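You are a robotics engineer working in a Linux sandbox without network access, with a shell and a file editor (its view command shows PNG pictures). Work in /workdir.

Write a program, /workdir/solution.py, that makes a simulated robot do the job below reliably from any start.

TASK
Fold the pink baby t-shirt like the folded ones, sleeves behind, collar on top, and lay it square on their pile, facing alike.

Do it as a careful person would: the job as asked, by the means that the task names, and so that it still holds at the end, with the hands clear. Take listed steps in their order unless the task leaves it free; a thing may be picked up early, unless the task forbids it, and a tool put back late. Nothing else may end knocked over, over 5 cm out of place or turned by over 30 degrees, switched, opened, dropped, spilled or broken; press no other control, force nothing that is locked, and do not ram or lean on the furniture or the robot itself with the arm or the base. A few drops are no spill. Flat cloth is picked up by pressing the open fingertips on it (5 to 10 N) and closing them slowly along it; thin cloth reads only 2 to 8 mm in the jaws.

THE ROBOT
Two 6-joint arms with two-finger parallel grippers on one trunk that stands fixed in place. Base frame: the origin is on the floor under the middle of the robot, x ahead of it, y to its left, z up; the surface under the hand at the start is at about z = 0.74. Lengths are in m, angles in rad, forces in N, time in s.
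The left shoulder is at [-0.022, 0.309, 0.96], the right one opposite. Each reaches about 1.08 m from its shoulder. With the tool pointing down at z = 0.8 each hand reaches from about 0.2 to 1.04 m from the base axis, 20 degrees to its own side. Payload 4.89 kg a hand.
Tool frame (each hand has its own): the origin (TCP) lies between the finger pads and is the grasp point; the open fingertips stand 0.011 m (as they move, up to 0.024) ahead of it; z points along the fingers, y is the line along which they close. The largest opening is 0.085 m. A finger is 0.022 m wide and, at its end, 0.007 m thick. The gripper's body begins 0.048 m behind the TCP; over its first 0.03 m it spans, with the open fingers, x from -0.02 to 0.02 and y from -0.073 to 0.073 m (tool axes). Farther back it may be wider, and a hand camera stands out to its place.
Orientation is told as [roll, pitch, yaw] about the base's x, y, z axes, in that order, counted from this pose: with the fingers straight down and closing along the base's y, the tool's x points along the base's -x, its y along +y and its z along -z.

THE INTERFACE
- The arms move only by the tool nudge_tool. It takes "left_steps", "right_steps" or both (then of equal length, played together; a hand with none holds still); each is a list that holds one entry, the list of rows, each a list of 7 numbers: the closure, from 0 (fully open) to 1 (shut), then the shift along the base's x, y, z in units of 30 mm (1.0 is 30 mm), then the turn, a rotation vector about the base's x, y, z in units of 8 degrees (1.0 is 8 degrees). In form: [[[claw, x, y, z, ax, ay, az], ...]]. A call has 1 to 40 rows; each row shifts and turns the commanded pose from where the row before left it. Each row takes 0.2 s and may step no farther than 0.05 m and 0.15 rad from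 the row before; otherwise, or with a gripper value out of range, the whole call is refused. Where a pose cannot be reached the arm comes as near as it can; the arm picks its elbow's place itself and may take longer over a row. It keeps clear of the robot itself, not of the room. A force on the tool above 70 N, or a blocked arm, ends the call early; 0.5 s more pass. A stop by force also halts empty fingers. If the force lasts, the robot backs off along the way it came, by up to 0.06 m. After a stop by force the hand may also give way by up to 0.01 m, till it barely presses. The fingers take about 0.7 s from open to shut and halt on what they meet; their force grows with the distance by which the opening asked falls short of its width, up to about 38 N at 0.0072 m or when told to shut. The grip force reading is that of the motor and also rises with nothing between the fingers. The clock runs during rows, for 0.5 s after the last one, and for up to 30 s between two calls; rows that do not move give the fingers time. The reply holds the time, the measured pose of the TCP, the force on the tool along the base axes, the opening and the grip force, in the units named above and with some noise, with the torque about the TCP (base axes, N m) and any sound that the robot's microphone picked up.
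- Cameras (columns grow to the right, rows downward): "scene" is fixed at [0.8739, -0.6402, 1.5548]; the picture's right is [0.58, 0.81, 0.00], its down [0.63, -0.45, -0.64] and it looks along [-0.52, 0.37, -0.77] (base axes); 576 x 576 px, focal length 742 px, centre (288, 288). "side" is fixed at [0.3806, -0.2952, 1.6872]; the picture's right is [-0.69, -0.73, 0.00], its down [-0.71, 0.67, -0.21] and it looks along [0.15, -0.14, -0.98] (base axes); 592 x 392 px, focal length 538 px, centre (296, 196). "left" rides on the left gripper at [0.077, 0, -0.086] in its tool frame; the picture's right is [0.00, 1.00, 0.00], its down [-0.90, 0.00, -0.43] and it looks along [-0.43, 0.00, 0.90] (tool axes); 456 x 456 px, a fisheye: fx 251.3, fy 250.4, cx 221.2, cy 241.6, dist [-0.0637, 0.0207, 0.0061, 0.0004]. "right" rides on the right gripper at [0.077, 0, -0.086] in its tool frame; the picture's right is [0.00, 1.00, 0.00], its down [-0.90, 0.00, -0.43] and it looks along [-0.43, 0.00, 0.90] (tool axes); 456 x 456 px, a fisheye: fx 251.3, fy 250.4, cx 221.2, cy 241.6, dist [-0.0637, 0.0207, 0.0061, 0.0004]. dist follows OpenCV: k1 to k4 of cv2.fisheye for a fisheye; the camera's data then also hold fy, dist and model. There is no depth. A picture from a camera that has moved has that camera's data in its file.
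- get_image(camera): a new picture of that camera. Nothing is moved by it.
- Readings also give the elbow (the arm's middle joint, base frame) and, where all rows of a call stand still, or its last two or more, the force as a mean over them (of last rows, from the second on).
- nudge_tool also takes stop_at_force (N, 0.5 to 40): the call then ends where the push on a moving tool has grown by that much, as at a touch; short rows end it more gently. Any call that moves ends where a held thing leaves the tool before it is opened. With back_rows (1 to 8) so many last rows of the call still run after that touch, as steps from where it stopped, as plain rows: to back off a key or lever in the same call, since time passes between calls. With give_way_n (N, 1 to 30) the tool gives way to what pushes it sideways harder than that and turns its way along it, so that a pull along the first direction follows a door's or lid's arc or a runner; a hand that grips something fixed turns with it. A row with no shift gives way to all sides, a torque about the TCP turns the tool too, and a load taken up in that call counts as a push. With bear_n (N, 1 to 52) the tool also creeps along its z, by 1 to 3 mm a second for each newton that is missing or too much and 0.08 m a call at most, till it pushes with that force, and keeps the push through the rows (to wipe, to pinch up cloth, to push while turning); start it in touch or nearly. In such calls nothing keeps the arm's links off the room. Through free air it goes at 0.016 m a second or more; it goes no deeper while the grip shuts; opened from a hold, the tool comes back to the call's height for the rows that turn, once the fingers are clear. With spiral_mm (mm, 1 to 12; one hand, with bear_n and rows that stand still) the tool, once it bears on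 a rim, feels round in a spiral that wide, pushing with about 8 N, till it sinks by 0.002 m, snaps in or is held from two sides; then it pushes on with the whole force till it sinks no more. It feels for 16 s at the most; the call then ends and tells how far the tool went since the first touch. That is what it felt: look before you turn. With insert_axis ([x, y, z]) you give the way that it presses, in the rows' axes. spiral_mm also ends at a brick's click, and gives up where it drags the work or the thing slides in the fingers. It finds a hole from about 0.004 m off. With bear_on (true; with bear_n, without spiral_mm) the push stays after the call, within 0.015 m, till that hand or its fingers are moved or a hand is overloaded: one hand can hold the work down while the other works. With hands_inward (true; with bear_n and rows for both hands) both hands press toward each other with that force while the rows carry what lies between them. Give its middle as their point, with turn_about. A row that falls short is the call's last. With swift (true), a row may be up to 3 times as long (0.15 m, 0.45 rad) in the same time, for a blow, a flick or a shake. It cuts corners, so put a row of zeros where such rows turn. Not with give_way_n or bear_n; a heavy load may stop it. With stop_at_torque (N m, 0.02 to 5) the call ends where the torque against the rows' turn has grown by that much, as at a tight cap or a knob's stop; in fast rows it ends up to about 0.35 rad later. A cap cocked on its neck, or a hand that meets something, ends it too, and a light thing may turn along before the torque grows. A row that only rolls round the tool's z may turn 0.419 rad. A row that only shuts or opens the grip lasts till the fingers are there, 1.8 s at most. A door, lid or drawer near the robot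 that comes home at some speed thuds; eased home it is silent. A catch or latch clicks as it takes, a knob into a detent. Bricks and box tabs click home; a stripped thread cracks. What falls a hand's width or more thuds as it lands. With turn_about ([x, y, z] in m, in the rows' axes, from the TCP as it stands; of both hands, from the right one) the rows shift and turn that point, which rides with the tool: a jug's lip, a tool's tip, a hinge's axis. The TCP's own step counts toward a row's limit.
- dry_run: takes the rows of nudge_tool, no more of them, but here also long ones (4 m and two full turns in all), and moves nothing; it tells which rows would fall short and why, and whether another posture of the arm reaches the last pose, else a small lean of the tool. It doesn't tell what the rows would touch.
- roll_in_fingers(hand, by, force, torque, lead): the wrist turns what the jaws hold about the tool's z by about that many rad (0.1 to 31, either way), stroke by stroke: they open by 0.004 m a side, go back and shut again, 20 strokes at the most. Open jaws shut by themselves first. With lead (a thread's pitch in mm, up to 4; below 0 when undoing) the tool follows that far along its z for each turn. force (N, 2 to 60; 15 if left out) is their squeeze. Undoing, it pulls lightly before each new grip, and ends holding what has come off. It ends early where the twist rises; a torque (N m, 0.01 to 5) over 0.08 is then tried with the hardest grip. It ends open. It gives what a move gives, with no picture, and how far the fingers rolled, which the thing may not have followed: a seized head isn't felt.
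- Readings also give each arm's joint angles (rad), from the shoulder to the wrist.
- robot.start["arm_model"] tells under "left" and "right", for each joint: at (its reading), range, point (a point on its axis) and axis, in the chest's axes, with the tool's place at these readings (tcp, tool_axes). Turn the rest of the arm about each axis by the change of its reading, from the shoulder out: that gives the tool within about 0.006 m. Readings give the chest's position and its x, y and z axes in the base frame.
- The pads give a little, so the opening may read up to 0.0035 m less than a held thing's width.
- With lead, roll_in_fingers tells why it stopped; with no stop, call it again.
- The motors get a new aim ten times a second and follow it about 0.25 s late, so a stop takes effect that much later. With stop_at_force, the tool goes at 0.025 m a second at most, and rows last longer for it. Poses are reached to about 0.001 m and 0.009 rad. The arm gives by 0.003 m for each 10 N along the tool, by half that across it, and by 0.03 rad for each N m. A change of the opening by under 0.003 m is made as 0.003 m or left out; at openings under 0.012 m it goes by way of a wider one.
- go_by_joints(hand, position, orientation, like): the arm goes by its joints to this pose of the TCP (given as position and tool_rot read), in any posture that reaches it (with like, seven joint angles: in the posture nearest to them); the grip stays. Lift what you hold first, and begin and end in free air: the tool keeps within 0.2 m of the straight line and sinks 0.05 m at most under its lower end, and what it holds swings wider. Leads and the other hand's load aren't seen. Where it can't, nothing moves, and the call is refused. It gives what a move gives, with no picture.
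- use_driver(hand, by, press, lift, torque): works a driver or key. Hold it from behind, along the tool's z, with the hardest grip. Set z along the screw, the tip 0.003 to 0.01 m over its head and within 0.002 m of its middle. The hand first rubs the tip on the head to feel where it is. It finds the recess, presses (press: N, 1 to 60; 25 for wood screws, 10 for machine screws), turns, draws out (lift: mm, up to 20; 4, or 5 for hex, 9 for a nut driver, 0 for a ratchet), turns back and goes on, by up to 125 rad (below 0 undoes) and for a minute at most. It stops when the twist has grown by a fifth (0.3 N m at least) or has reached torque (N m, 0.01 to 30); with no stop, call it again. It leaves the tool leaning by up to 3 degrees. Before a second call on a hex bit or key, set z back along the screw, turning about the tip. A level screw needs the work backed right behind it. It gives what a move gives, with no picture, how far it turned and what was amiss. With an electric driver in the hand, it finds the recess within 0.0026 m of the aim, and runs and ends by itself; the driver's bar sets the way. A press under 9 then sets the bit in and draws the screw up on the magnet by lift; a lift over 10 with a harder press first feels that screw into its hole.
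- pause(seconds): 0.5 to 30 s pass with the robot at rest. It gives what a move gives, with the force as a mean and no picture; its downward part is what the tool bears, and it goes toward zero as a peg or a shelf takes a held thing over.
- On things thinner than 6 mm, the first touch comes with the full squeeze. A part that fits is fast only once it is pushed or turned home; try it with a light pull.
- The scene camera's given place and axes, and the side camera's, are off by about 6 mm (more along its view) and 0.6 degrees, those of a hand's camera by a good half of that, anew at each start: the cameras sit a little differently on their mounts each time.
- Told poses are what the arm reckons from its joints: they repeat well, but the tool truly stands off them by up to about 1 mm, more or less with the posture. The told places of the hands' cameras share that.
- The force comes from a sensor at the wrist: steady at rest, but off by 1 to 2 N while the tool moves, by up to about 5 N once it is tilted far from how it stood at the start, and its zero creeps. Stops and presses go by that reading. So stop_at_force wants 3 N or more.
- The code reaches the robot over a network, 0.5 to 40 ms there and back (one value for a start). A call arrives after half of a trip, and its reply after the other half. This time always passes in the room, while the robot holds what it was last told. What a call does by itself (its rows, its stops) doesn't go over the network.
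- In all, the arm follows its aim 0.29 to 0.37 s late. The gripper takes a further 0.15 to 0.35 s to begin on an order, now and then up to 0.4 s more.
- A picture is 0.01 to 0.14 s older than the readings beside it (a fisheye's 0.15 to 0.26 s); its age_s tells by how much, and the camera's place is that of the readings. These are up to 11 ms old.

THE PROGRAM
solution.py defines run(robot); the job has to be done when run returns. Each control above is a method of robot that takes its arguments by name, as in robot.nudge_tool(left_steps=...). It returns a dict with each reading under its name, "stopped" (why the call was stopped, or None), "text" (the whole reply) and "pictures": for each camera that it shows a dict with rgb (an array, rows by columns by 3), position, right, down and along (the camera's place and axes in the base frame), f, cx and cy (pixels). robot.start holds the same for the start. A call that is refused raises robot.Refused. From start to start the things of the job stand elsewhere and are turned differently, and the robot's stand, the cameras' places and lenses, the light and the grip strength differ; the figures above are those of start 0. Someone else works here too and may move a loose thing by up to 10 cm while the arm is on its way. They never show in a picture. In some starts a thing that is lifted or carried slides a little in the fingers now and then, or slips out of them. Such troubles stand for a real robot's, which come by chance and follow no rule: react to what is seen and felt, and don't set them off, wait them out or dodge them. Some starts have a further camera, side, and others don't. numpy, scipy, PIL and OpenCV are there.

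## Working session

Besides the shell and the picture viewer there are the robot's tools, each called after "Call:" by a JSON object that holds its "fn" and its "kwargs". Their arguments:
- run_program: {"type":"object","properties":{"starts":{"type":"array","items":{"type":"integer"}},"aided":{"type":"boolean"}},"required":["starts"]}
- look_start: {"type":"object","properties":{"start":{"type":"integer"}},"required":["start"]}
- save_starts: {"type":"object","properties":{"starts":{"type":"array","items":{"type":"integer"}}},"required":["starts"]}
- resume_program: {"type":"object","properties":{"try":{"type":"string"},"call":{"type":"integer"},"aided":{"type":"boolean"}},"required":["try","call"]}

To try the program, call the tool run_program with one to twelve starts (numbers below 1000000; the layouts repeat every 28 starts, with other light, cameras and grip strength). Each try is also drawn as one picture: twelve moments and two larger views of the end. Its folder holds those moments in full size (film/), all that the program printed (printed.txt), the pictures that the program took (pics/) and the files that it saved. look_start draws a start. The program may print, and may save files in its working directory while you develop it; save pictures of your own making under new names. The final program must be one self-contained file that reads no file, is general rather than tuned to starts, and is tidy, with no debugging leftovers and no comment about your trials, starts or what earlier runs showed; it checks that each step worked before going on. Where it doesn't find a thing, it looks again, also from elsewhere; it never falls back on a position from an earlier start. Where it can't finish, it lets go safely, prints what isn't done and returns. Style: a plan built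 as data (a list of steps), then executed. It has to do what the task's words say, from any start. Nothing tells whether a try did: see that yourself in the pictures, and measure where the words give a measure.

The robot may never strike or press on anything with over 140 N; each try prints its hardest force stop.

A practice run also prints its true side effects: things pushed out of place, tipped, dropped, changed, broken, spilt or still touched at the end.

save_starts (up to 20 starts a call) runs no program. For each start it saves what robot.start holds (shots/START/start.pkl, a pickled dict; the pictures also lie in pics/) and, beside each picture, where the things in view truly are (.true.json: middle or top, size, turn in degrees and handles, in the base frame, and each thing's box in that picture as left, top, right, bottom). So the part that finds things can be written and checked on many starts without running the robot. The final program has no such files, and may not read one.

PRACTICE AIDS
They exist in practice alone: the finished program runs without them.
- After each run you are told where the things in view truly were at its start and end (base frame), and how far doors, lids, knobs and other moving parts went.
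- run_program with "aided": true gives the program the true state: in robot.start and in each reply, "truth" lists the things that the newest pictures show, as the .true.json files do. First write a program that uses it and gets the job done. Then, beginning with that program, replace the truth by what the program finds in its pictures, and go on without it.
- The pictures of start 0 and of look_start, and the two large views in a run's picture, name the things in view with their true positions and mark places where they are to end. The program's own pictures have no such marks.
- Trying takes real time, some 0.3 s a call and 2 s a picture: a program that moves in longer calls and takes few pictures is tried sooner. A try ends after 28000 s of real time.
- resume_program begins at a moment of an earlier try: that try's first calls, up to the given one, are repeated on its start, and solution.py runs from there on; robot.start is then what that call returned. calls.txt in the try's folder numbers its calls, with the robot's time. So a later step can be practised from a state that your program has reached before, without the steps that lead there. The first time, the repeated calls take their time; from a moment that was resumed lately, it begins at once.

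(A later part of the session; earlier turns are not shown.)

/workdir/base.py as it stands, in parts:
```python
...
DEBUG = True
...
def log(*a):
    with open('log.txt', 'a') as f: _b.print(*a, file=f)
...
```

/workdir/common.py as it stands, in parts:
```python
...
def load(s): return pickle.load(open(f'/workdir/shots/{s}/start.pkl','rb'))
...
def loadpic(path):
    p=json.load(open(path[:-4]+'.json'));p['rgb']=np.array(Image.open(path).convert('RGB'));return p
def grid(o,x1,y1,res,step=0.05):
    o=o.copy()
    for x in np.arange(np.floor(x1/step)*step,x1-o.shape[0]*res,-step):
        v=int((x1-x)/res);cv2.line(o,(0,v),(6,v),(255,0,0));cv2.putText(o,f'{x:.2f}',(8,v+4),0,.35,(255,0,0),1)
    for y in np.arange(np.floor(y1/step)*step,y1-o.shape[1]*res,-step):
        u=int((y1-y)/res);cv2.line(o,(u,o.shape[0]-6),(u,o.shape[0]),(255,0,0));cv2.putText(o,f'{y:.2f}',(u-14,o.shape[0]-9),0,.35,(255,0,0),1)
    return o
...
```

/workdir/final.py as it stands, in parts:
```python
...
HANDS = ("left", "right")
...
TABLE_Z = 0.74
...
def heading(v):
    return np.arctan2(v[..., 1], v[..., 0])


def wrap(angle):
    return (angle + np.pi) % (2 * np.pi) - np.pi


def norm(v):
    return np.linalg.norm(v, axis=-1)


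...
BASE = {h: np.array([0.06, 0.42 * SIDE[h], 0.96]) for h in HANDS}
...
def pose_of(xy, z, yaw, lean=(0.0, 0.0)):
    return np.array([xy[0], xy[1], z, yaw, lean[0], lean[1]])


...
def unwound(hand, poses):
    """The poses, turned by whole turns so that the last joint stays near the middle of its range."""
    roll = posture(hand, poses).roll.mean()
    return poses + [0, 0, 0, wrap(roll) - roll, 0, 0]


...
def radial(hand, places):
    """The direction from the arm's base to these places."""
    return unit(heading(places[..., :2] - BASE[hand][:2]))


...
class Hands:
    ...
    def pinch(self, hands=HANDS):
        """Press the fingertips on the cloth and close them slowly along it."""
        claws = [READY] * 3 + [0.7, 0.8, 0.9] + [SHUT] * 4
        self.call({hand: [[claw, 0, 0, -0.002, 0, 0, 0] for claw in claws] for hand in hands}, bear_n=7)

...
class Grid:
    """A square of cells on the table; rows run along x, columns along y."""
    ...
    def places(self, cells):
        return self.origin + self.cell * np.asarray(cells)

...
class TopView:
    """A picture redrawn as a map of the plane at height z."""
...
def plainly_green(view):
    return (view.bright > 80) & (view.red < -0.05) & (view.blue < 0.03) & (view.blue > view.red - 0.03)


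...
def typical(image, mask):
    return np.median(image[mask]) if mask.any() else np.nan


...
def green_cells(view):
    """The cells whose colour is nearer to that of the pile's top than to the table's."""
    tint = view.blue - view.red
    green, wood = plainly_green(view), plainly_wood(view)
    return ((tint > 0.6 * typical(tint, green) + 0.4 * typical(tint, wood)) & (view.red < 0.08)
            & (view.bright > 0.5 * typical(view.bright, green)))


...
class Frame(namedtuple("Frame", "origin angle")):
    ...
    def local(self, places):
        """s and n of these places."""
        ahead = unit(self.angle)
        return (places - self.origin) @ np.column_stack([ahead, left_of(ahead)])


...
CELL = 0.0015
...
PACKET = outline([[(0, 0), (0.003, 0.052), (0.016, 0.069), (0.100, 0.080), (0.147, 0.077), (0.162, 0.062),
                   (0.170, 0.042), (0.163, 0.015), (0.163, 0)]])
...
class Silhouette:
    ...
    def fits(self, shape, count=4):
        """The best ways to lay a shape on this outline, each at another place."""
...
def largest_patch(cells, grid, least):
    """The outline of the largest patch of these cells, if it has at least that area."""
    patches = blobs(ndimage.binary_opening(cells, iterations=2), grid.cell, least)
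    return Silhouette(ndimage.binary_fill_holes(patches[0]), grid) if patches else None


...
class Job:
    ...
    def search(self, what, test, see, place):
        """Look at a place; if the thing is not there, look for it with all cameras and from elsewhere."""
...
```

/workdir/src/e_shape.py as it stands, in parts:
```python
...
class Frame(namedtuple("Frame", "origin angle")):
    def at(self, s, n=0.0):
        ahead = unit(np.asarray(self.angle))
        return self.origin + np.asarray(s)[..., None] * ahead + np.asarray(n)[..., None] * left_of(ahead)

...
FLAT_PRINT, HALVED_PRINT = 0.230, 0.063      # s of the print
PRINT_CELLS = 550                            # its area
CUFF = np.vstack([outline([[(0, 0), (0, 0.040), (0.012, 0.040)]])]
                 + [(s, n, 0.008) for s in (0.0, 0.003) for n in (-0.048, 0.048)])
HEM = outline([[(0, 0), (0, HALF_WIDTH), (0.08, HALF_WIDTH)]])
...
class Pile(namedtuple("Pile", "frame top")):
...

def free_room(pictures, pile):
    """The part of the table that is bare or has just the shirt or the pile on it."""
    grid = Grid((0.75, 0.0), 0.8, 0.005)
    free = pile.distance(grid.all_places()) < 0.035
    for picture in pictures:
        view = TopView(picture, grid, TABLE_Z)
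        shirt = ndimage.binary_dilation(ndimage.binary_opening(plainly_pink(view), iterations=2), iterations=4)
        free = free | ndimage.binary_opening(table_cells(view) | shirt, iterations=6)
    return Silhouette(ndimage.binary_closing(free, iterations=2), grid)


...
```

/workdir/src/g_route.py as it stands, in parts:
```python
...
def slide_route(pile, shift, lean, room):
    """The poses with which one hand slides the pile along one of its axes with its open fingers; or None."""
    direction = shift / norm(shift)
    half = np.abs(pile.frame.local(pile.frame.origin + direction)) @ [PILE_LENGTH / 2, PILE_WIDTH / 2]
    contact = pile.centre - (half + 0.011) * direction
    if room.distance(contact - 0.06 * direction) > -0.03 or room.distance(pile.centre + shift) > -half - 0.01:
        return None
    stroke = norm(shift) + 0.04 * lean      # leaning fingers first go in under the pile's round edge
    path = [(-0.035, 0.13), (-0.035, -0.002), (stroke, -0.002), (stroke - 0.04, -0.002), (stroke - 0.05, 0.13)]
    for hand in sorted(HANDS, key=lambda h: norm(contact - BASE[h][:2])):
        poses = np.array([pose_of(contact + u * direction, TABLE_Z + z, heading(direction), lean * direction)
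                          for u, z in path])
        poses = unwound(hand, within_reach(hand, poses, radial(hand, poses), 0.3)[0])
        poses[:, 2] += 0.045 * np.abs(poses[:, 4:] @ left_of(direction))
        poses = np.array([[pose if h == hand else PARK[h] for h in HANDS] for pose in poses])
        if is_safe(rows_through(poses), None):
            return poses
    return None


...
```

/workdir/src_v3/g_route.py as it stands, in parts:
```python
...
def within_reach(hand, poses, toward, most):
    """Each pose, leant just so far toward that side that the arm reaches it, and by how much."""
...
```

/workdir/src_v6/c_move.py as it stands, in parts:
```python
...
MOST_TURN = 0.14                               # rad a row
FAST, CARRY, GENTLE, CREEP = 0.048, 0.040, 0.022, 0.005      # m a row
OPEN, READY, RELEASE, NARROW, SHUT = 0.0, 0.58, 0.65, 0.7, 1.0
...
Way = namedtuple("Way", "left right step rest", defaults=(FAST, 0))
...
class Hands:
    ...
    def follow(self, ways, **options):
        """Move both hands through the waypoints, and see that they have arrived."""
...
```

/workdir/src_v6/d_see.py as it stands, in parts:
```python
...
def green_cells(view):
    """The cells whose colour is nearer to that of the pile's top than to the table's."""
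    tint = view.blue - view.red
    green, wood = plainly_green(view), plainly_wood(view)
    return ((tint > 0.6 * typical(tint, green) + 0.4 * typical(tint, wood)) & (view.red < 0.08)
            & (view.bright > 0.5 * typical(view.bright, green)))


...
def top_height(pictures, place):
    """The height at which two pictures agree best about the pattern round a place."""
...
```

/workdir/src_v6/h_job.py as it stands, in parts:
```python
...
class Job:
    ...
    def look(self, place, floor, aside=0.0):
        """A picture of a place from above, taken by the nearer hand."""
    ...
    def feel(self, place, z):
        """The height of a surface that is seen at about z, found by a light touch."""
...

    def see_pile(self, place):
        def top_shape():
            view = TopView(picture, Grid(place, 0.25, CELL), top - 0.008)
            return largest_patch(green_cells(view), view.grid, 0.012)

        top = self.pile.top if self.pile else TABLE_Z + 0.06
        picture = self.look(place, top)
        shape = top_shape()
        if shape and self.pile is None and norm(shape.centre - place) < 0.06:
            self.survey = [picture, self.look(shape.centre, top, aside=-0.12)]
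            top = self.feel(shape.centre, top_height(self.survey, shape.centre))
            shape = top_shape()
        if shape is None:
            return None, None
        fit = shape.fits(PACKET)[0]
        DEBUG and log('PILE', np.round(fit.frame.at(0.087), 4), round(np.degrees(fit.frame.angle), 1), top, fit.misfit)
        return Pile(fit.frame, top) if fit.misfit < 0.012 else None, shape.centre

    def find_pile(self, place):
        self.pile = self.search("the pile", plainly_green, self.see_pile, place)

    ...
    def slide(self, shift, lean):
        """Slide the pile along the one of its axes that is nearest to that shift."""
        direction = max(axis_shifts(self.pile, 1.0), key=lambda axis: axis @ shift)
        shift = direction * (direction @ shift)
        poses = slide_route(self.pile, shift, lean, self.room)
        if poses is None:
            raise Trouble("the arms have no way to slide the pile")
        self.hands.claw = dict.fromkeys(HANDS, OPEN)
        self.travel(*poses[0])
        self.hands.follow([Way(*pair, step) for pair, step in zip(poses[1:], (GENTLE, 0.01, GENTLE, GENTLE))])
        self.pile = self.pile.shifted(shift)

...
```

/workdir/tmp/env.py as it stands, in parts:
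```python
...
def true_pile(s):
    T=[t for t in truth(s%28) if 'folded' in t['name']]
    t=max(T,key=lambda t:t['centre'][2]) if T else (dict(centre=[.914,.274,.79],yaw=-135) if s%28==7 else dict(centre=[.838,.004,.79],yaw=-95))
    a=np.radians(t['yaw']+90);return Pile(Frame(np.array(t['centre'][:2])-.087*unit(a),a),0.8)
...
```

View /workdir/tmp/a1.png

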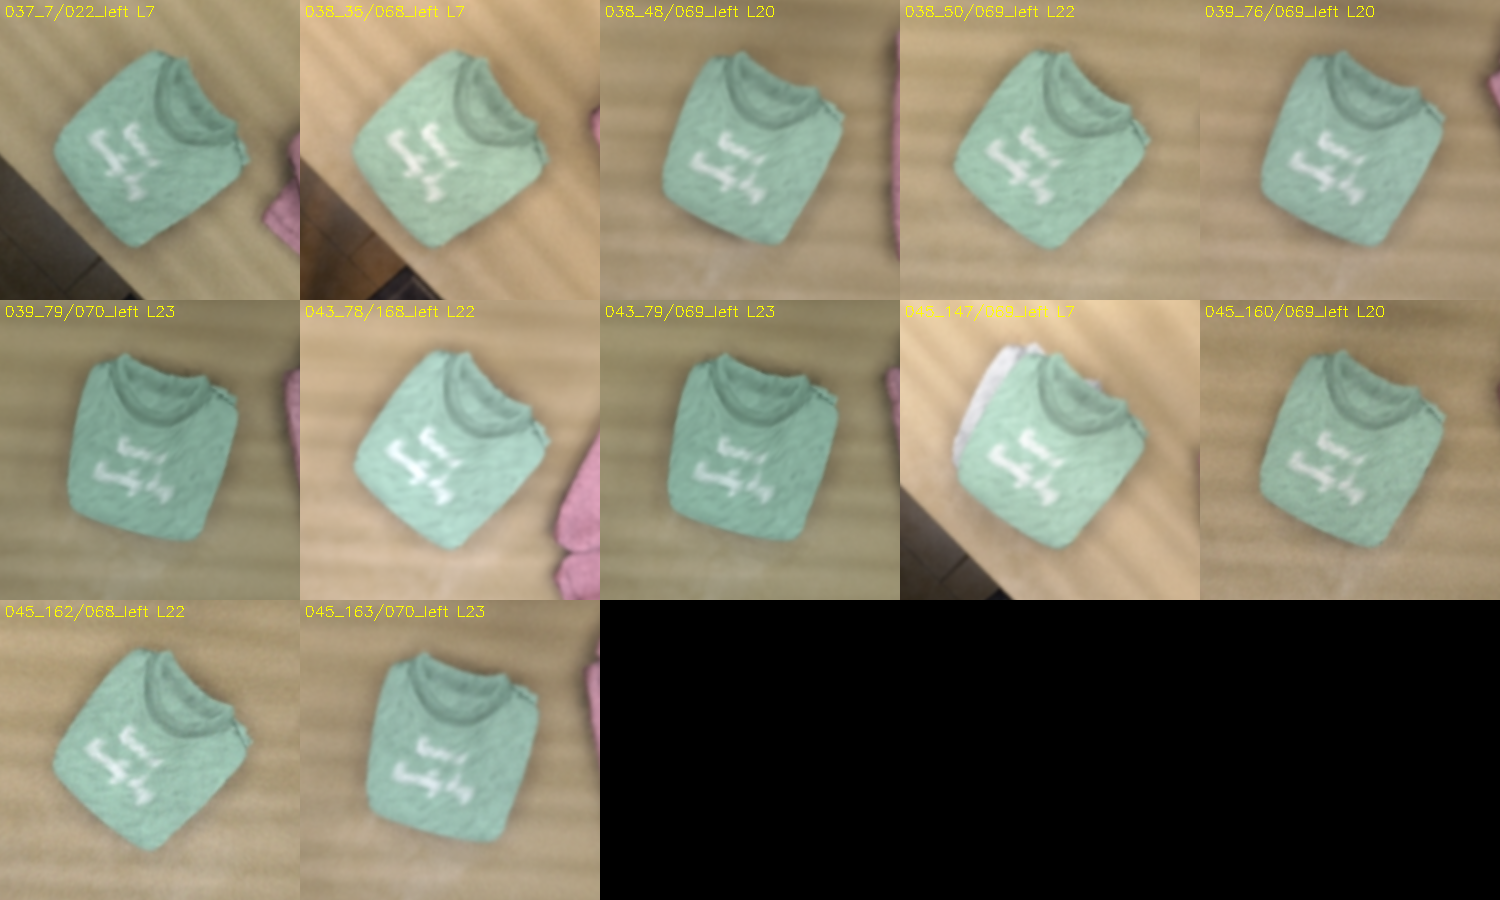

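```bash
cd /workdir/tmp; cat > r2.py <<'EOF'
from env import *
out=pickle.load(open('pilepics.pkl','rb'))
V=[(f,s,c,TopView(loadpic(f),Grid(c,.16,CELL),.792)) for f,s,c in out]
def gc(view,k):
    green=plainly_green(view)
    return green_cells(view)&(view.red<k*typical(view.red,green))
for k in (-1,0.0,0.2,0.35,0.5):
  rows=[]
  for f,s,c,v in V:
    S=largest_patch(gc(v,k),v.grid,.012)
    if S is None: print('none',f);continue
    F=S.fits(PACKET)
    T=true_pile(s)
    inner=ndimage.binary_erosion(S.mask,iterations=5)
    b=np.minimum(v.bright,typical(v.bright,inner)*1.03)
    b=np.where(S.mask,b,b[inner].max())
    seam=ndimage.grey_closing(b,13)-b
    cells=np.argwhere(inner)
    dk=v.grid.places(cells[np.argsort(-seam[inner])[:300]].mean(0))
    good=min(F,key=lambda x:abs(wrap(x.frame.angle-T.frame.angle)))
    e=T.frame.local(good.frame.origin) if norm(c-T.centre)<.04 else np.zeros(2)
    rows.append((np.degrees(wrap(F[0].frame.angle-T.frame.angle)),1000*F[0].misfit,1000*F[1].misfit,*(1000*good.frame.local(dk)),*(1000*e),S.area*1e4))
    if '147/pics/069' in f: print(np.round(rows[-1],1))
  rows=np.array(rows);print(k);print(np.percentile(rows,[0,2,50,98,100],axis=0).round(1))
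EOF
time python r2.py
```

```text
[-82.3   8.4  10.9 131.5   1.7   0.    0.  256.8]
-1
[[-82.3   2.3   6.  125.8  -8.8  -9.   -9.2 231.1]
 [ -4.6   2.3   6.2 126.1  -7.1  -7.3  -7.7 231.5]
 [  0.2   2.8   6.9 128.6   2.4  -0.7  -2.4 239. ]
 [  1.3   4.1   8.1 132.6   8.6   5.3   4.1 250.2]
 [  1.5   8.4  10.9 135.9  10.1   9.7   6.5 256.8]]
[ 11.1   4.5   9.1 131.7   1.9   0.    0.  245.9]
0.0
[[ -5.7   2.3   6.  125.8  -8.8  -9.   -9.2 231.1]
 [ -4.5   2.4   6.2 126.1  -7.1  -7.3  -7.7 231.5]
 [  0.2   2.8   6.9 128.6   2.4  -0.7  -2.4 239. ]
 [  1.4   4.1   8.1 132.5   8.8   5.3   4.1 249.7]
 [ 11.1   5.    9.1 135.9  10.1   9.7   6.5 253.1]]
[ 10.7   3.7   7.4 131.7   4.2   0.    0.  237.2]
0.2
[[ -5.7   2.3   6.  125.7  -8.8  -9.   -9.2 229.5]
 [ -4.6   2.3   6.2 125.9  -6.9  -7.2  -7.7 231. ]
 [  0.2   2.8   6.9 128.5   2.5  -0.7  -2.5 238.8]
 [  1.4   4.3   8.1 132.2   9.2   5.3   4.1 249.7]
 [ 10.7   4.8   8.5 135.7  10.    9.7   6.5 253.1]]
[ 10.5   3.8   7.  131.5   5.6   0.    0.  233.8]
0.35
[[ -5.8   2.2   6.  125.4  -8.8  -8.7  -9.4 226.4]
 [ -4.6   2.3   6.2 125.9  -6.7  -7.1  -7.7 229. ]
 [  0.2   2.9   7.  128.3   2.9  -0.6  -2.7 237.6]
 [  1.3   4.8   8.2 132.4   9.7   5.3   4.1 249.1]
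 [ 10.5   5.5   9.  135.6  10.    9.7   6.5 253.1]]
[ 10.7   4.6   7.3 131.6   6.6   0.    0.  229.7]
0.5
[[ -5.7   2.2   6.1 125.3  -8.6  -8.5  -9.4 172.4]
 [ -4.5   2.3   6.3 125.6  -6.3  -7.1  -7.9 225.5]
 [  0.2   3.2   7.1 128.1   3.6  -0.4  -2.8 234.8]
 [  1.4   5.3   8.7 132.3  10.2   5.4   3.6 247.1]
 [ 10.7  21.5  25.9 136.7  11.    9.9   6.4 252.8]]
real	0m43.961s
user	0m42.860s
sys	0m0.962s
```

```bash
cd /workdir; cp -r src src_v7; python - <<'EOF'
import re
def sub(f,a,b):
    s=open(f).read(); assert s.count(a)==1,(f,a,s.count(a)); open(f,'w').write(s.replace(a,b))
sub('src/d_see.py','''    return ((tint > 0.6 * typical(tint, green) + 0.4 * typical(tint, wood)) & (view.red < 0.08)
            & (view.bright > 0.5 * typical(view.bright, green)))''','''    return ((tint > 0.6 * typical(tint, green) + 0.4 * typical(tint, wood))
            & (view.red < 0.2 * typical(view.red, green)) & (view.bright > 0.5 * typical(view.bright, green)))''')
sub('src/e_shape.py','''PRINT_CELLS = 550                            # its area
''','''PRINT_CELLS = 550                            # its area
COLLAR, COLLAR_CELLS = 0.129, 300            # s and area of the collar's seam on a folded shirt
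''')
sub('src/e_shape.py','''def free_room(pictures, pile):''','''def folded_frame(view, shape):
    """The frame of the folded shirt with this outline, facing where its collar's dark seam shows; or None."""
    inside = ndimage.binary_erosion(shape.mask, iterations=5)
    plain = typical(view.bright, inside)
    bright = np.where(shape.mask, np.minimum(view.bright, plain), plain)
    darkness = (ndimage.grey_closing(bright, 13) - bright)[inside]
    collar = view.grid.places(np.argwhere(inside)[np.argsort(-darkness)[:COLLAR_CELLS]].mean(0))
    return next((fit.frame for fit in shape.fits(PACKET)
                 if fit.misfit < 0.012 and norm(fit.frame.at(COLLAR) - collar) < 0.035), None)


def free_room(pictures, pile):''')
s=open('src/h_job.py').read()
a=s.index('    def see_pile');b=s.index('    def find_pile')
print(s[a:b])
s=s[:a]+'''    def see_pile(self, place):
        def top_shape():
            view = TopView(picture, Grid(place, 0.25, CELL), top - 0.008)
            return view, largest_patch(green_cells(view), view.grid, 0.012)

        top = self.pile.top if self.pile else TABLE_Z + 0.06
        picture = self.look(place, top)
        view, shape = top_shape()
        if shape and self.pile is None and norm(shape.centre - place) < 0.06:
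            self.survey = [picture, self.look(shape.centre, top, aside=-0.12)]
            top = self.feel(shape.centre, top_height(self.survey, shape.centre))
            view, shape = top_shape()
        if shape is None:
            return None, None
        frame = folded_frame(view, shape)
        DEBUG and frame and log('PILE', np.round(frame.at(0.087), 4), round(np.degrees(frame.angle), 1), top)
        return frame and Pile(frame, top), shape.centre

'''+s[b:]
open('src/h_job.py','w').write(s)
s=open('src/g_route.py').read()
a=s.index('    path = [(-0.035, 0.13)');b=s.index('        poses = np.array([[pose if h == hand')
s=s[:a]+'''    low = [(u, -0.003) for u in (-0.03, 0.0, 0.03, stroke, stroke - 0.04)]
    for hand in sorted(HANDS, key=lambda h: norm(contact - BASE[h][:2])):
        poses = np.array([pose_of(contact + u * direction, TABLE_Z + z, heading(direction), lean * direction)
                          for u, z in [(-0.03, 0.13)] + low + [(stroke - 0.05, 0.13)]])
        outward = direction * np.sign(direction @ radial(hand, contact))      # keeps both fingertips equally low
        poses = unwound(hand, within_reach(hand, poses, outward, 0.4)[0])
'''+s[b:]
open('src/g_route.py','w').write(s)
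sub('src/h_job.py','''        self.hands.follow([Way(*pair, step) for pair, step in zip(poses[1:], (GENTLE, 0.01, GENTLE, GENTLE))])
''','''        self.hands.follow([Way(*pair, PUSH if 2 <= k <= 4 else GENTLE) for k, pair in enumerate(poses[1:], 1)])
''')
sub('src/c_move.py','FAST, CARRY, GENTLE, CREEP = 0.048, 0.040, 0.022, 0.005      # m a row','FAST, CARRY, GENTLE, PUSH, CREEP = 0.048, 0.040, 0.022, 0.010, 0.005      # m a row')
EOF
./mk.sh; python fin.py; cat tmp/q5.py; cat tmp/q4.py; cat ends.py
```

```text
    def see_pile(self, place):
        def top_shape():
            view = TopView(picture, Grid(place, 0.25, CELL), top - 0.008)
            return largest_patch(green_cells(view), view.grid, 0.012)

        top = self.pile.top if self.pile else TABLE_Z + 0.06
        picture = self.look(place, top)
        shape = top_shape()
        if shape and self.pile is None and norm(shape.centre - place) < 0.06:
            self.survey = [picture, self.look(shape.centre, top, aside=-0.12)]
            top = self.feel(shape.centre, top_height(self.survey, shape.centre))
            shape = top_shape()
        if shape is None:
            return None, None
        fit = shape.fits(PACKET)[0]
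        DEBUG and log('PILE', np.round(fit.frame.at(0.087), 4), round(np.degrees(fit.frame.angle), 1), top, fit.misfit)
        return Pile(fit.frame, top) if fit.misfit < 0.012 else None, shape.centre


1260 lines
from p6 import *
import mkst,multiprocessing as mp
TM=[0,0]
base.debug_route=lambda st,c,p:TM.__setitem__(1,c)
def one(d):
    rng=np.random.default_rng(1)
    S=[x for x in mkst.states(d) if x[0] is not None and 'lower half' in x[3]]
    if not S: return d,None
    s,p,room,l=S[0];pile0=s.pile;out=[]
    def jig(f,a,b,mid): 
        ang=f.angle+rng.normal()*b;c=f.at(mid)+rng.normal(size=2)*a;return Frame(c-mid*unit(ang),ang)
    for k in range(4):
        pile=Pile(jig(pile0.frame,.004,.012,.087),.8)
        H=find_middle(PLAN[2],s)
        if not H: return d,'nohold'
        t0=time.process_time();poses=choose_route(PLAN[2],H,room,pile);TM[0]=time.process_time()-t0
        if poses is None: out.append('noM');continue
        e=poses[-2,:,:2];line=e[0]-e[1];a=heading(line)-np.pi/2
        dr=e.mean(0)-poses[-4,:,:2].mean(0)
        if unit(a)@dr>0: a+=np.pi
        fr=Frame(e.mean(0)-.015*unit(a),a);t=''
        for j in range(4):
            p2=Pile(jig(pile.frame,.004,.015,.087),.8);b=find_berth(p2,room)
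            if b is not p2: b=Pile(jig(b.frame,.006,.06,.087),.8)
            f2=jig(fr,.006,.04,.08)
            r=choose_route(PLAN[3],[plain_hold(PLAN[3],f2,sd) for sd in (1.,-1.)],room,b)
            t+='X' if r is None else ('m' if arm_gap(r[:,0],r[:,1]).min()<.02 else '.')
            if b is not p2: t+='b'
        out.append(t)
    return d,out+["%.0fs"%TM[0],"cost %.2f"%TM[1]]
if __name__=='__main__':
    ds={}
    for run in ('038','039','043','044'):
        for d in sorted(glob.glob(f'../runs/{run}_*')): 
            if 'lower half' in open(d+'/log.txt').read() and not d.endswith('130'): ds[int(d.split('start')[1])%28]=d
    if len(sys.argv)>1: ds={k:ds[k] for k in eval(sys.argv[1])}
    with mp.Pool(2) as P:
        for d,o in P.imap(one,[ds[k] for k in sorted(ds)]): print(int(d.split('start')[1])%28,d[8:],o,flush=True)
from p6 import *
import mkst
ims=[];lab=[];R=[]
for a in sys.argv[1:]:
  for d in sorted(glob.glob('../runs/'+a)):
    pile=true_pile(int(d.split('start')[1]))
    log=open(d+'/log.txt').read()
    pics=[loadpic(f) for f in sorted(glob.glob(d+'/pics/*.png')) if 'scene' not in f and 'side' not in f and '000_' not in f]
    high=[p for p in pics if p['position'][2]>1.175]
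    for p in high:
        c=np.array(p['position'][:2])
        W=[]
        base.debug_sight=lambda v,s,w:W.extend([v,s,w])
        s=read_shirt(p,c,TABLE_Z,pile,np.zeros((2,2)))
        if s is None or s.shirt.area<0.08 or s.print_place is None: continue
        f=s.shirt.fits(FLAT)[0]
        if f.misfit>0.016: continue
        F=f.frame;v,_,w=W
        ss,nn=np.meshgrid(np.arange(.37,.1,-.0012),np.arange(.135,-.135,-.0012),indexing='ij');P=F.at(ss,nn)
        im=np.dstack([v.grid.sample(v.rgb[...,k],P) for k in range(3)]).clip(0,255).astype('u1')
        m=v.grid.sample(w,P)>.5;im[m&~ndimage.binary_erosion(m)]=(0,0,255)
        l=F.local(s.print_place);cv2.circle(im,(int((.135-l[1])/.0012),int((.37-l[0])/.0012)),3,(255,0,0),-1)
        top=F.local(s.shirt.rim)[:,0].max()
        ims.append(im);lab.append('%s s%.0f top-%.0f w%.0f'%(d.split('start')[1],1000*l[0],1000*(top-l[0]),w.sum()*CELL**2*1e4));R.append((p,c,pile,lab[-1]))
sheet(ims,7,'a.png',lab);pickle.dump(R,open('flat_pics.pkl','wb'))
import sys,glob,re,os
from common import *
from base import *
ds=[d for run in eval('['+sys.argv[1]+']') for d in sorted(glob.glob(f'runs/{run:03d}_start*'),key=lambda d:int(d.split('start')[1]))]
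ims=[];lab=[];sc=[]
for d in ds:
    s=int(d.split('start')[1])
    T=[t for t in truth(s%28) if 'folded' in t['name']]
    t=max(T,key=lambda t:t['centre'][2]) if T else (dict(centre=[.914,.274,.79],yaw=-135) if s%28==7 else dict(centre=[.838,.004,.79],yaw=-95))
    F=Frame(np.array(t['centre'][:2]),np.radians(t['yaw']+90))
    p=[q for q in map(loadpic,sorted(glob.glob(d+'/pics/*_left.png')+glob.glob(d+'/pics/*_right.png'))[-3:]) if q['position'][2]>1.1][-1]
    ss,nn=np.meshgrid(np.arange(.13,-.13,-.001),np.arange(.13,-.13,-.001),indexing='ij')
    P=F.at(ss,nn);uv=project(p,np.dstack([P,np.full(ss.shape,.81)]))
    im=cv2.remap(p['rgb'],uv,None,cv2.INTER_CUBIC)
    cv2.rectangle(im,(130-81,130-89),(130+81,130+89),(0,0,255),1)
    v=TopView(p,Grid(F.origin,.25,.001),.81);S=largest_patch(pink_cells(v),v.grid,.01)
    if S:
        m=S.distance(P)<0
        if m.any():
            w=lambda a:(lambda x:(int(1000*x.min()),int(1000*x.max())) if len(x) else None)(nn[(abs(ss-a)<.0006)&m])
            print(s,'s',int(1000*ss[m].min()),int(1000*ss[m].max()),'n',int(1000*nn[m].min()),int(1000*nn[m].max()),'n@-.07',w(-.07),'@0',w(0),'@.04',w(.04))
    ims.append(im);lab.append(s)
sheet(ims,6,'tmp/a.png',lab)
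```

```bash
cd /workdir; python ends.py 44,45; (cd tmp; timeout 550 python q5.py 7,20,22,23)
```

```text
112 s -85 97 n -89 73 n@-.07 (-78, 69) @0 (-88, 71) @.04 (-89, 73)
114 s -87 92 n -80 81 n@-.07 (-76, 75) @0 (-80, 81) @.04 (-78, 80)
116 s -95 95 n -81 90 n@-.07 (-77, 89) @0 (-79, 90) @.04 (-79, 89)
123 s -93 87 n -85 83 n@-.07 (-79, 82) @0 (-83, 77) @.04 (-81, 72)
126 s -90 92 n -86 74 n@-.07 (-83, 69) @0 (-78, 74) @.04 (-79, 72)
127 s -95 90 n -93 74 n@-.07 (-90, 71) @0 (-87, 74) @.04 (-84, 72)
128 s -87 100 n -89 76 n@-.07 (-84, 69) @0 (-89, 75) @.04 (-87, 75)
129 s -96 91 n -83 83 n@-.07 (-80, 81) @0 (-81, 81) @.04 (-79, 80)
130 s -98 83 n -89 84 n@-.07 (-80, 78) @0 (-88, 81) @.04 (-88, 75)
131 s -92 93 n -93 72 n@-.07 (-88, 64) @0 (-92, 70) @.04 (-93, 70)
137 s -93 91 n -86 89 n@-.07 (-80, 88) @0 (-84, 85) @.04 (-84, 84)
138 s -90 92 n -84 84 n@-.07 (-77, 81) @0 (-84, 83) @.04 (-82, 81)
140 s -84 96 n -98 71 n@-.07 (-83, 65) @0 (-93, 69) @.04 (-94, 70)
143 s -83 98 n -89 72 n@-.07 (-86, 68) @0 (-88, 71) @.04 (-87, 72)
147 s -75 83 n -89 96 n@-.07 (-73, 64) @0 (-77, 85) @.04 (-85, 93)
148 s -95 86 n -100 66 n@-.07 (-100, 59) @0 (-97, 62) @.04 (-96, 64)
153 s -100 87 n -95 62 n@-.07 (-83, 58) @0 (-89, 61) @.04 (-94, 59)
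160 s -86 101 n -82 87 n@-.07 (-81, 85) @0 (-79, 85) @.04 (-79, 82)
161 s -93 85 n -77 88 n@-.07 (-68, 80) @0 (-76, 87) @.04 (-77, 85)
162 s -93 86 n -92 79 n@-.07 (-89, 79) @0 (-91, 75) @.04 (-91, 72)
163 s -88 92 n -103 62 n@-.07 (-96, 49) @0 (-101, 58) @.04 (-101, 60)
164 s -94 91 n -75 87 n@-.07 (-71, 80) @0 (-74, 86) @.04 (-74, 86)
165 s -103 81 n -82 84 n@-.07 (-79, 77) @0 (-78, 81) @.04 (-77, 83)
167 s -91 87 n -86 80 n@-.07 (-79, 78) @0 (-85, 80) @.04 (-84, 79)
7 038_start35 ['.b.b.b.b', '.b.b.b.b', '.b.b.b.b', '.b.b.b.b', '3s', 'cost 0.44']
20 039_start76 ['.b.b.b.b', '.b.b.b.b', '.b.b.b.b', '.b.b.b.b', '4s', 'cost 0.66']
22 043_start78 ['.b.b.b.b', '.b.b.b.b', '.b.b.b.b', '.b.b.b.b', '5s', 'cost 0.43']
23 043_start79 ['.b.b.b.b', '.b.b.b.b', '.b.b.b.b', '.b.b.b.b', '5s', 'cost 0.90']
```

View /workdir/tmp/a.png

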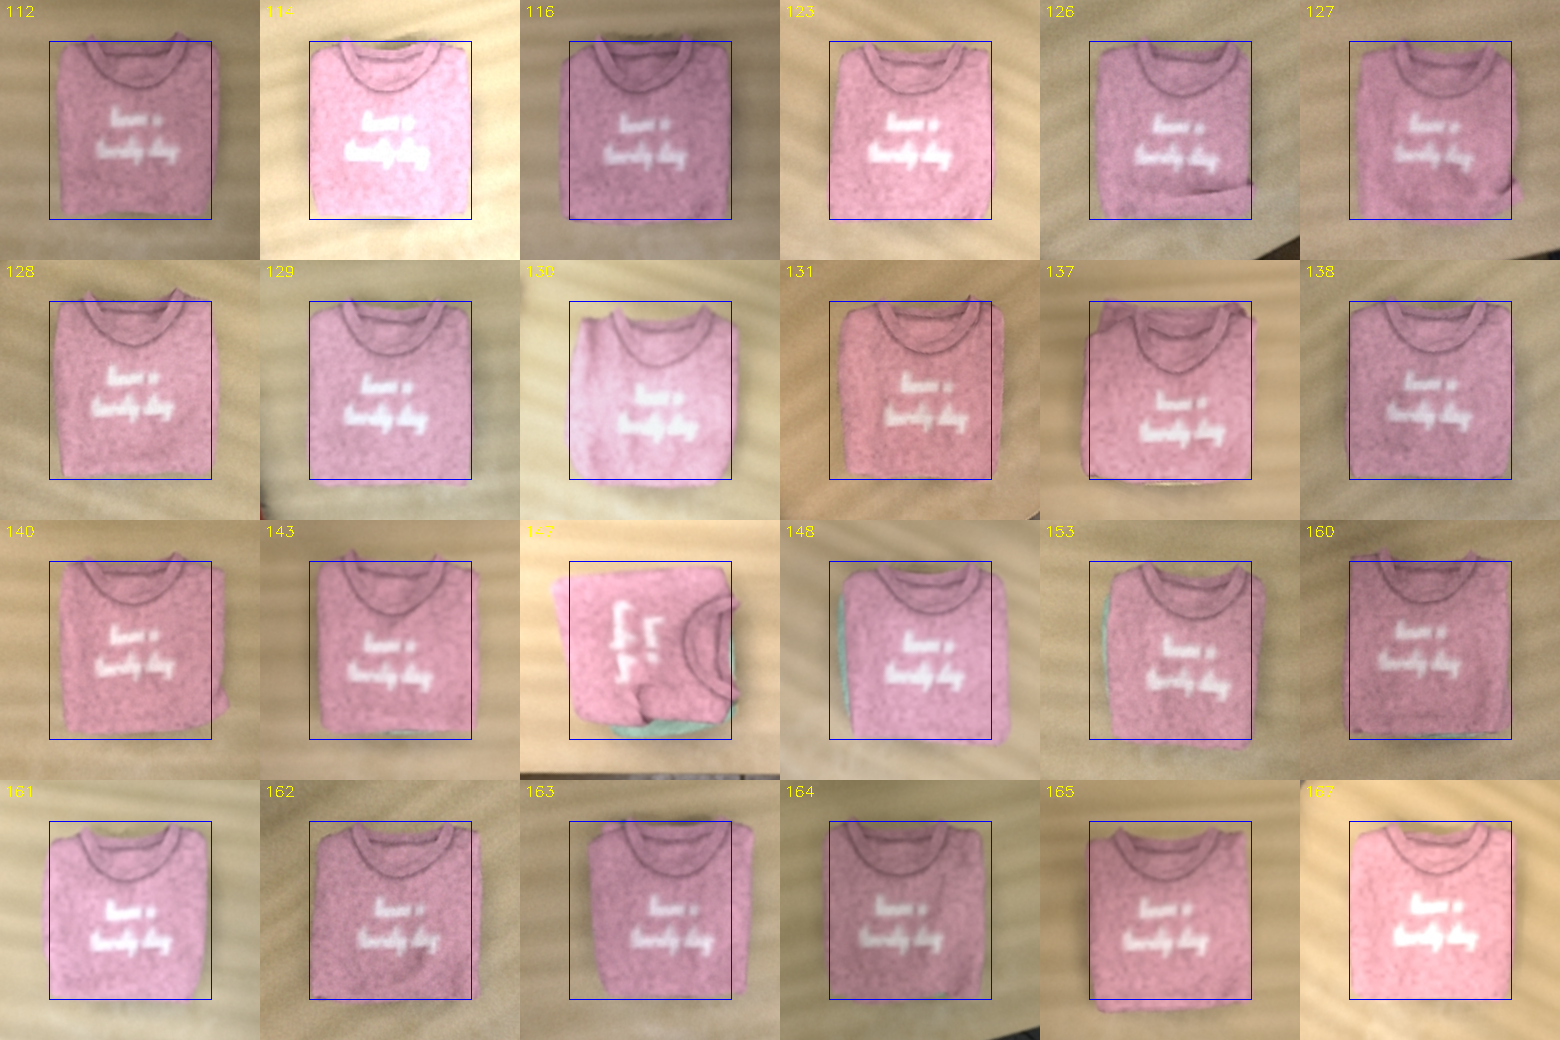

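```bash
cd /workdir; cat > tmp/r4.py <<'EOF'
import glob,re,sys,numpy as np,json
np.set_printoptions(suppress=True,precision=1,linewidth=200)
R=[]
for run in sys.argv[1:]:
  for d in sorted(glob.glob(f'/workdir/runs/{run}_*')):
    L=open(d+'/log.txt').read().split('\n');route=None
    for l in L:
        if l.startswith('PILE ['):
            x=re.findall(r'-?\d+\.\d*',l);c=np.array([float(x[0]),float(x[1])]);a=np.radians(float(x[2]))
        if l.startswith('ROUTE fold the sleeves'): route=l
        if l.startswith('PACKET') and route:
            e=np.array(json.loads(re.search(r'end (\[\[.*?\]\])',route).group(1)));n=np.array([-np.sin(a),np.cos(a)])
            side=np.sign((e.mean(0)-c)@n)
            o=np.array(json.loads(re.search(r'(\[\[.*?\]\])',l).group(1)))*1000
            pr=[float(v)*1000 for v in re.findall(r'-?\d+\.\d*',l.split('green')[1])[1:]] or [np.nan]*2
            pin,zig=(o[1,1],o[0,1]) if side>0 else (o[0,1],o[1,1])
            fill=float(re.search(r'fill (\S+)',l).group(1))
            lean=re.search(r'lean pinch.*',route).group(0)
            R.append([o[0,0],o[1,0],pin,zig,pr[0],pr[1]*side,100*fill])
            print(d.split('/')[-1],int(side),np.array(R[-1]),lean);route=None
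print('low top pinchside zigside print_s print_n(toward pinch) fill');print(np.nanmedian(R,0),np.nanstd(R,0))
EOF
python tmp/r4.py 044 045
```

```text
044_start112 1 [-1.   7.  -5.   6.  75.  -2.  91.4] lean pinch [ 5. 11.] max [41. 11.] end [19. 11.] gap 0.023
044_start114 -1 [-2.   5.  -2.   4.  74.   8.  90.8] lean pinch [11. 11.] max [11. 38.] end [11.  9.] gap 0.021
044_start116 -1 [ 5.   8.  -2.  12.  73.  -7.  92.8] lean pinch [29.  0.] max [29.  0.] end [29.  0.] gap 0.025
044_start123 -1 [ 0.   3.   1.   6.  76.  -2.  89.8] lean pinch [ 9. 11.] max [20. 39.] end [ 7. 17.] gap 0.023
044_start126 1 [-2.   6.  -6.   3.  73.  -5.  89.6] lean pinch [29. 11.] max [61. 11.] end [29. 11.] gap 0.027
044_start127 1 [ 5.   5.  -4.   8.  74.   0.  86.5] lean pinch [11. 10.] max [20. 19.] end [11. 19.] gap 0.025
044_start128 1 [-0.   9.  -1.   5.  79.   2.  91.2] lean pinch [10. 11.] max [33. 16.] end [19. 11.] gap 0.029
044_start129 -1 [ 7.   6.  -0.   5.  71.  -6.  91.8] lean pinch [11. 11.] max [11. 11.] end [11. 11.] gap 0.028
044_start130 1 [ 5.   0.   4.   8.  66.  -3.  88.1] lean pinch [ 5. 19.] max [46. 19.] end [ 9. 19.] gap 0.028
044_start131 1 [ 2.   7.  -3.   8.  72.  -8.  89.6] lean pinch [19. 11.] max [34. 11.] end [19. 11.] gap 0.029
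044_start137 -1 [ 4.   6.   4.  13.  54.   7.  88.4] lean pinch [29. 19.] max [29. 29.] end [29.  9.] gap 0.026
044_start138 -1 [ 1.   4.  -1.   9.  73.  -5.  91.2] lean pinch [11. 11.] max [11. 46.] end [11. 11.] gap 0.033
045_start140 1 [-2.   7.  -5.  12.  79.   2.  89.8] lean pinch [ 5. 15.] max [38. 15.] end [11. 15.] gap 0.021
045_start143 1 [-9.  13.  -7.  24.  89.  -7.  82.9] lean pinch [24. 11.] max [24. 29.] end [24.  8.] gap 0.023
045_start143 -1 [-2.  8.  2. -2. 68. -7. 92.] lean pinch [19. 19.] max [22. 21.] end [19. 12.] gap 0.021
045_start147 1 [ 5. -1. -2. -2. 69.  7. 87.] lean pinch [11. 11.] max [22. 25.] end [11. 11.] gap 0.036
045_start148 1 [  5.   -2.  -11.   15.   73.   -9.   90.8] lean pinch [11. 11.] max [19. 11.] end [11. 11.] gap 0.028
045_start153 1 [  5.    6.  -11.    8.   73.  -10.   87.2] lean pinch [ 7. 11.] max [47. 11.] end [11. 11.] gap 0.022
045_start160 -1 [ -0.  12.   3.   5.  84. -11.  90.] lean pinch [11. 11.] max [20. 38.] end [11. 10.] gap 0.024
045_start161 1 [ 6.  -5.   4.  -0.  64.  -2.  89.6] lean pinch [ 5. 19.] max [39. 19.] end [11. 19.] gap 0.020
045_start162 -1 [ 9.  -2.   2.   6.  63.  -1.  91.8] lean pinch [11. 11.] max [11. 42.] end [11. 11.] gap 0.038
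045_start163 -1 [10.  -2.   5.  -1.  57.   6.  88.3] lean pinch [15. 11.] max [19. 32.] end [15.  8.] gap 0.020
045_start164 -1 [ 34.   8.  -7.  17.  76. -10.  84.] lean pinch [11. 11.] max [11. 11.] end [11. 11.] gap 0.040
045_start164 -1 [  2.    6.   -5.    6.   71.  -11.   91.2] lean pinch [11. 11.] max [11. 11.] end [11. 11.] gap 0.040
045_start165 -1 [10.  -4.  -3.   5.  68.  -8.  93.1] lean pinch [24. 19.] max [24. 29.] end [24.  9.] gap 0.022
045_start167 1 [ 1.  -0.   1.   4.  72.  -2.  92.9] lean pinch [11. 11.] max [33. 11.] end [11. 11.] gap 0.028
low top pinchside zigside print_s print_n(toward pinch) fill
[ 3.   6.  -2.   6.  73.  -4.  89.9] [7.4 4.7 4.4 5.8 7.2 5.7 2.5]
```

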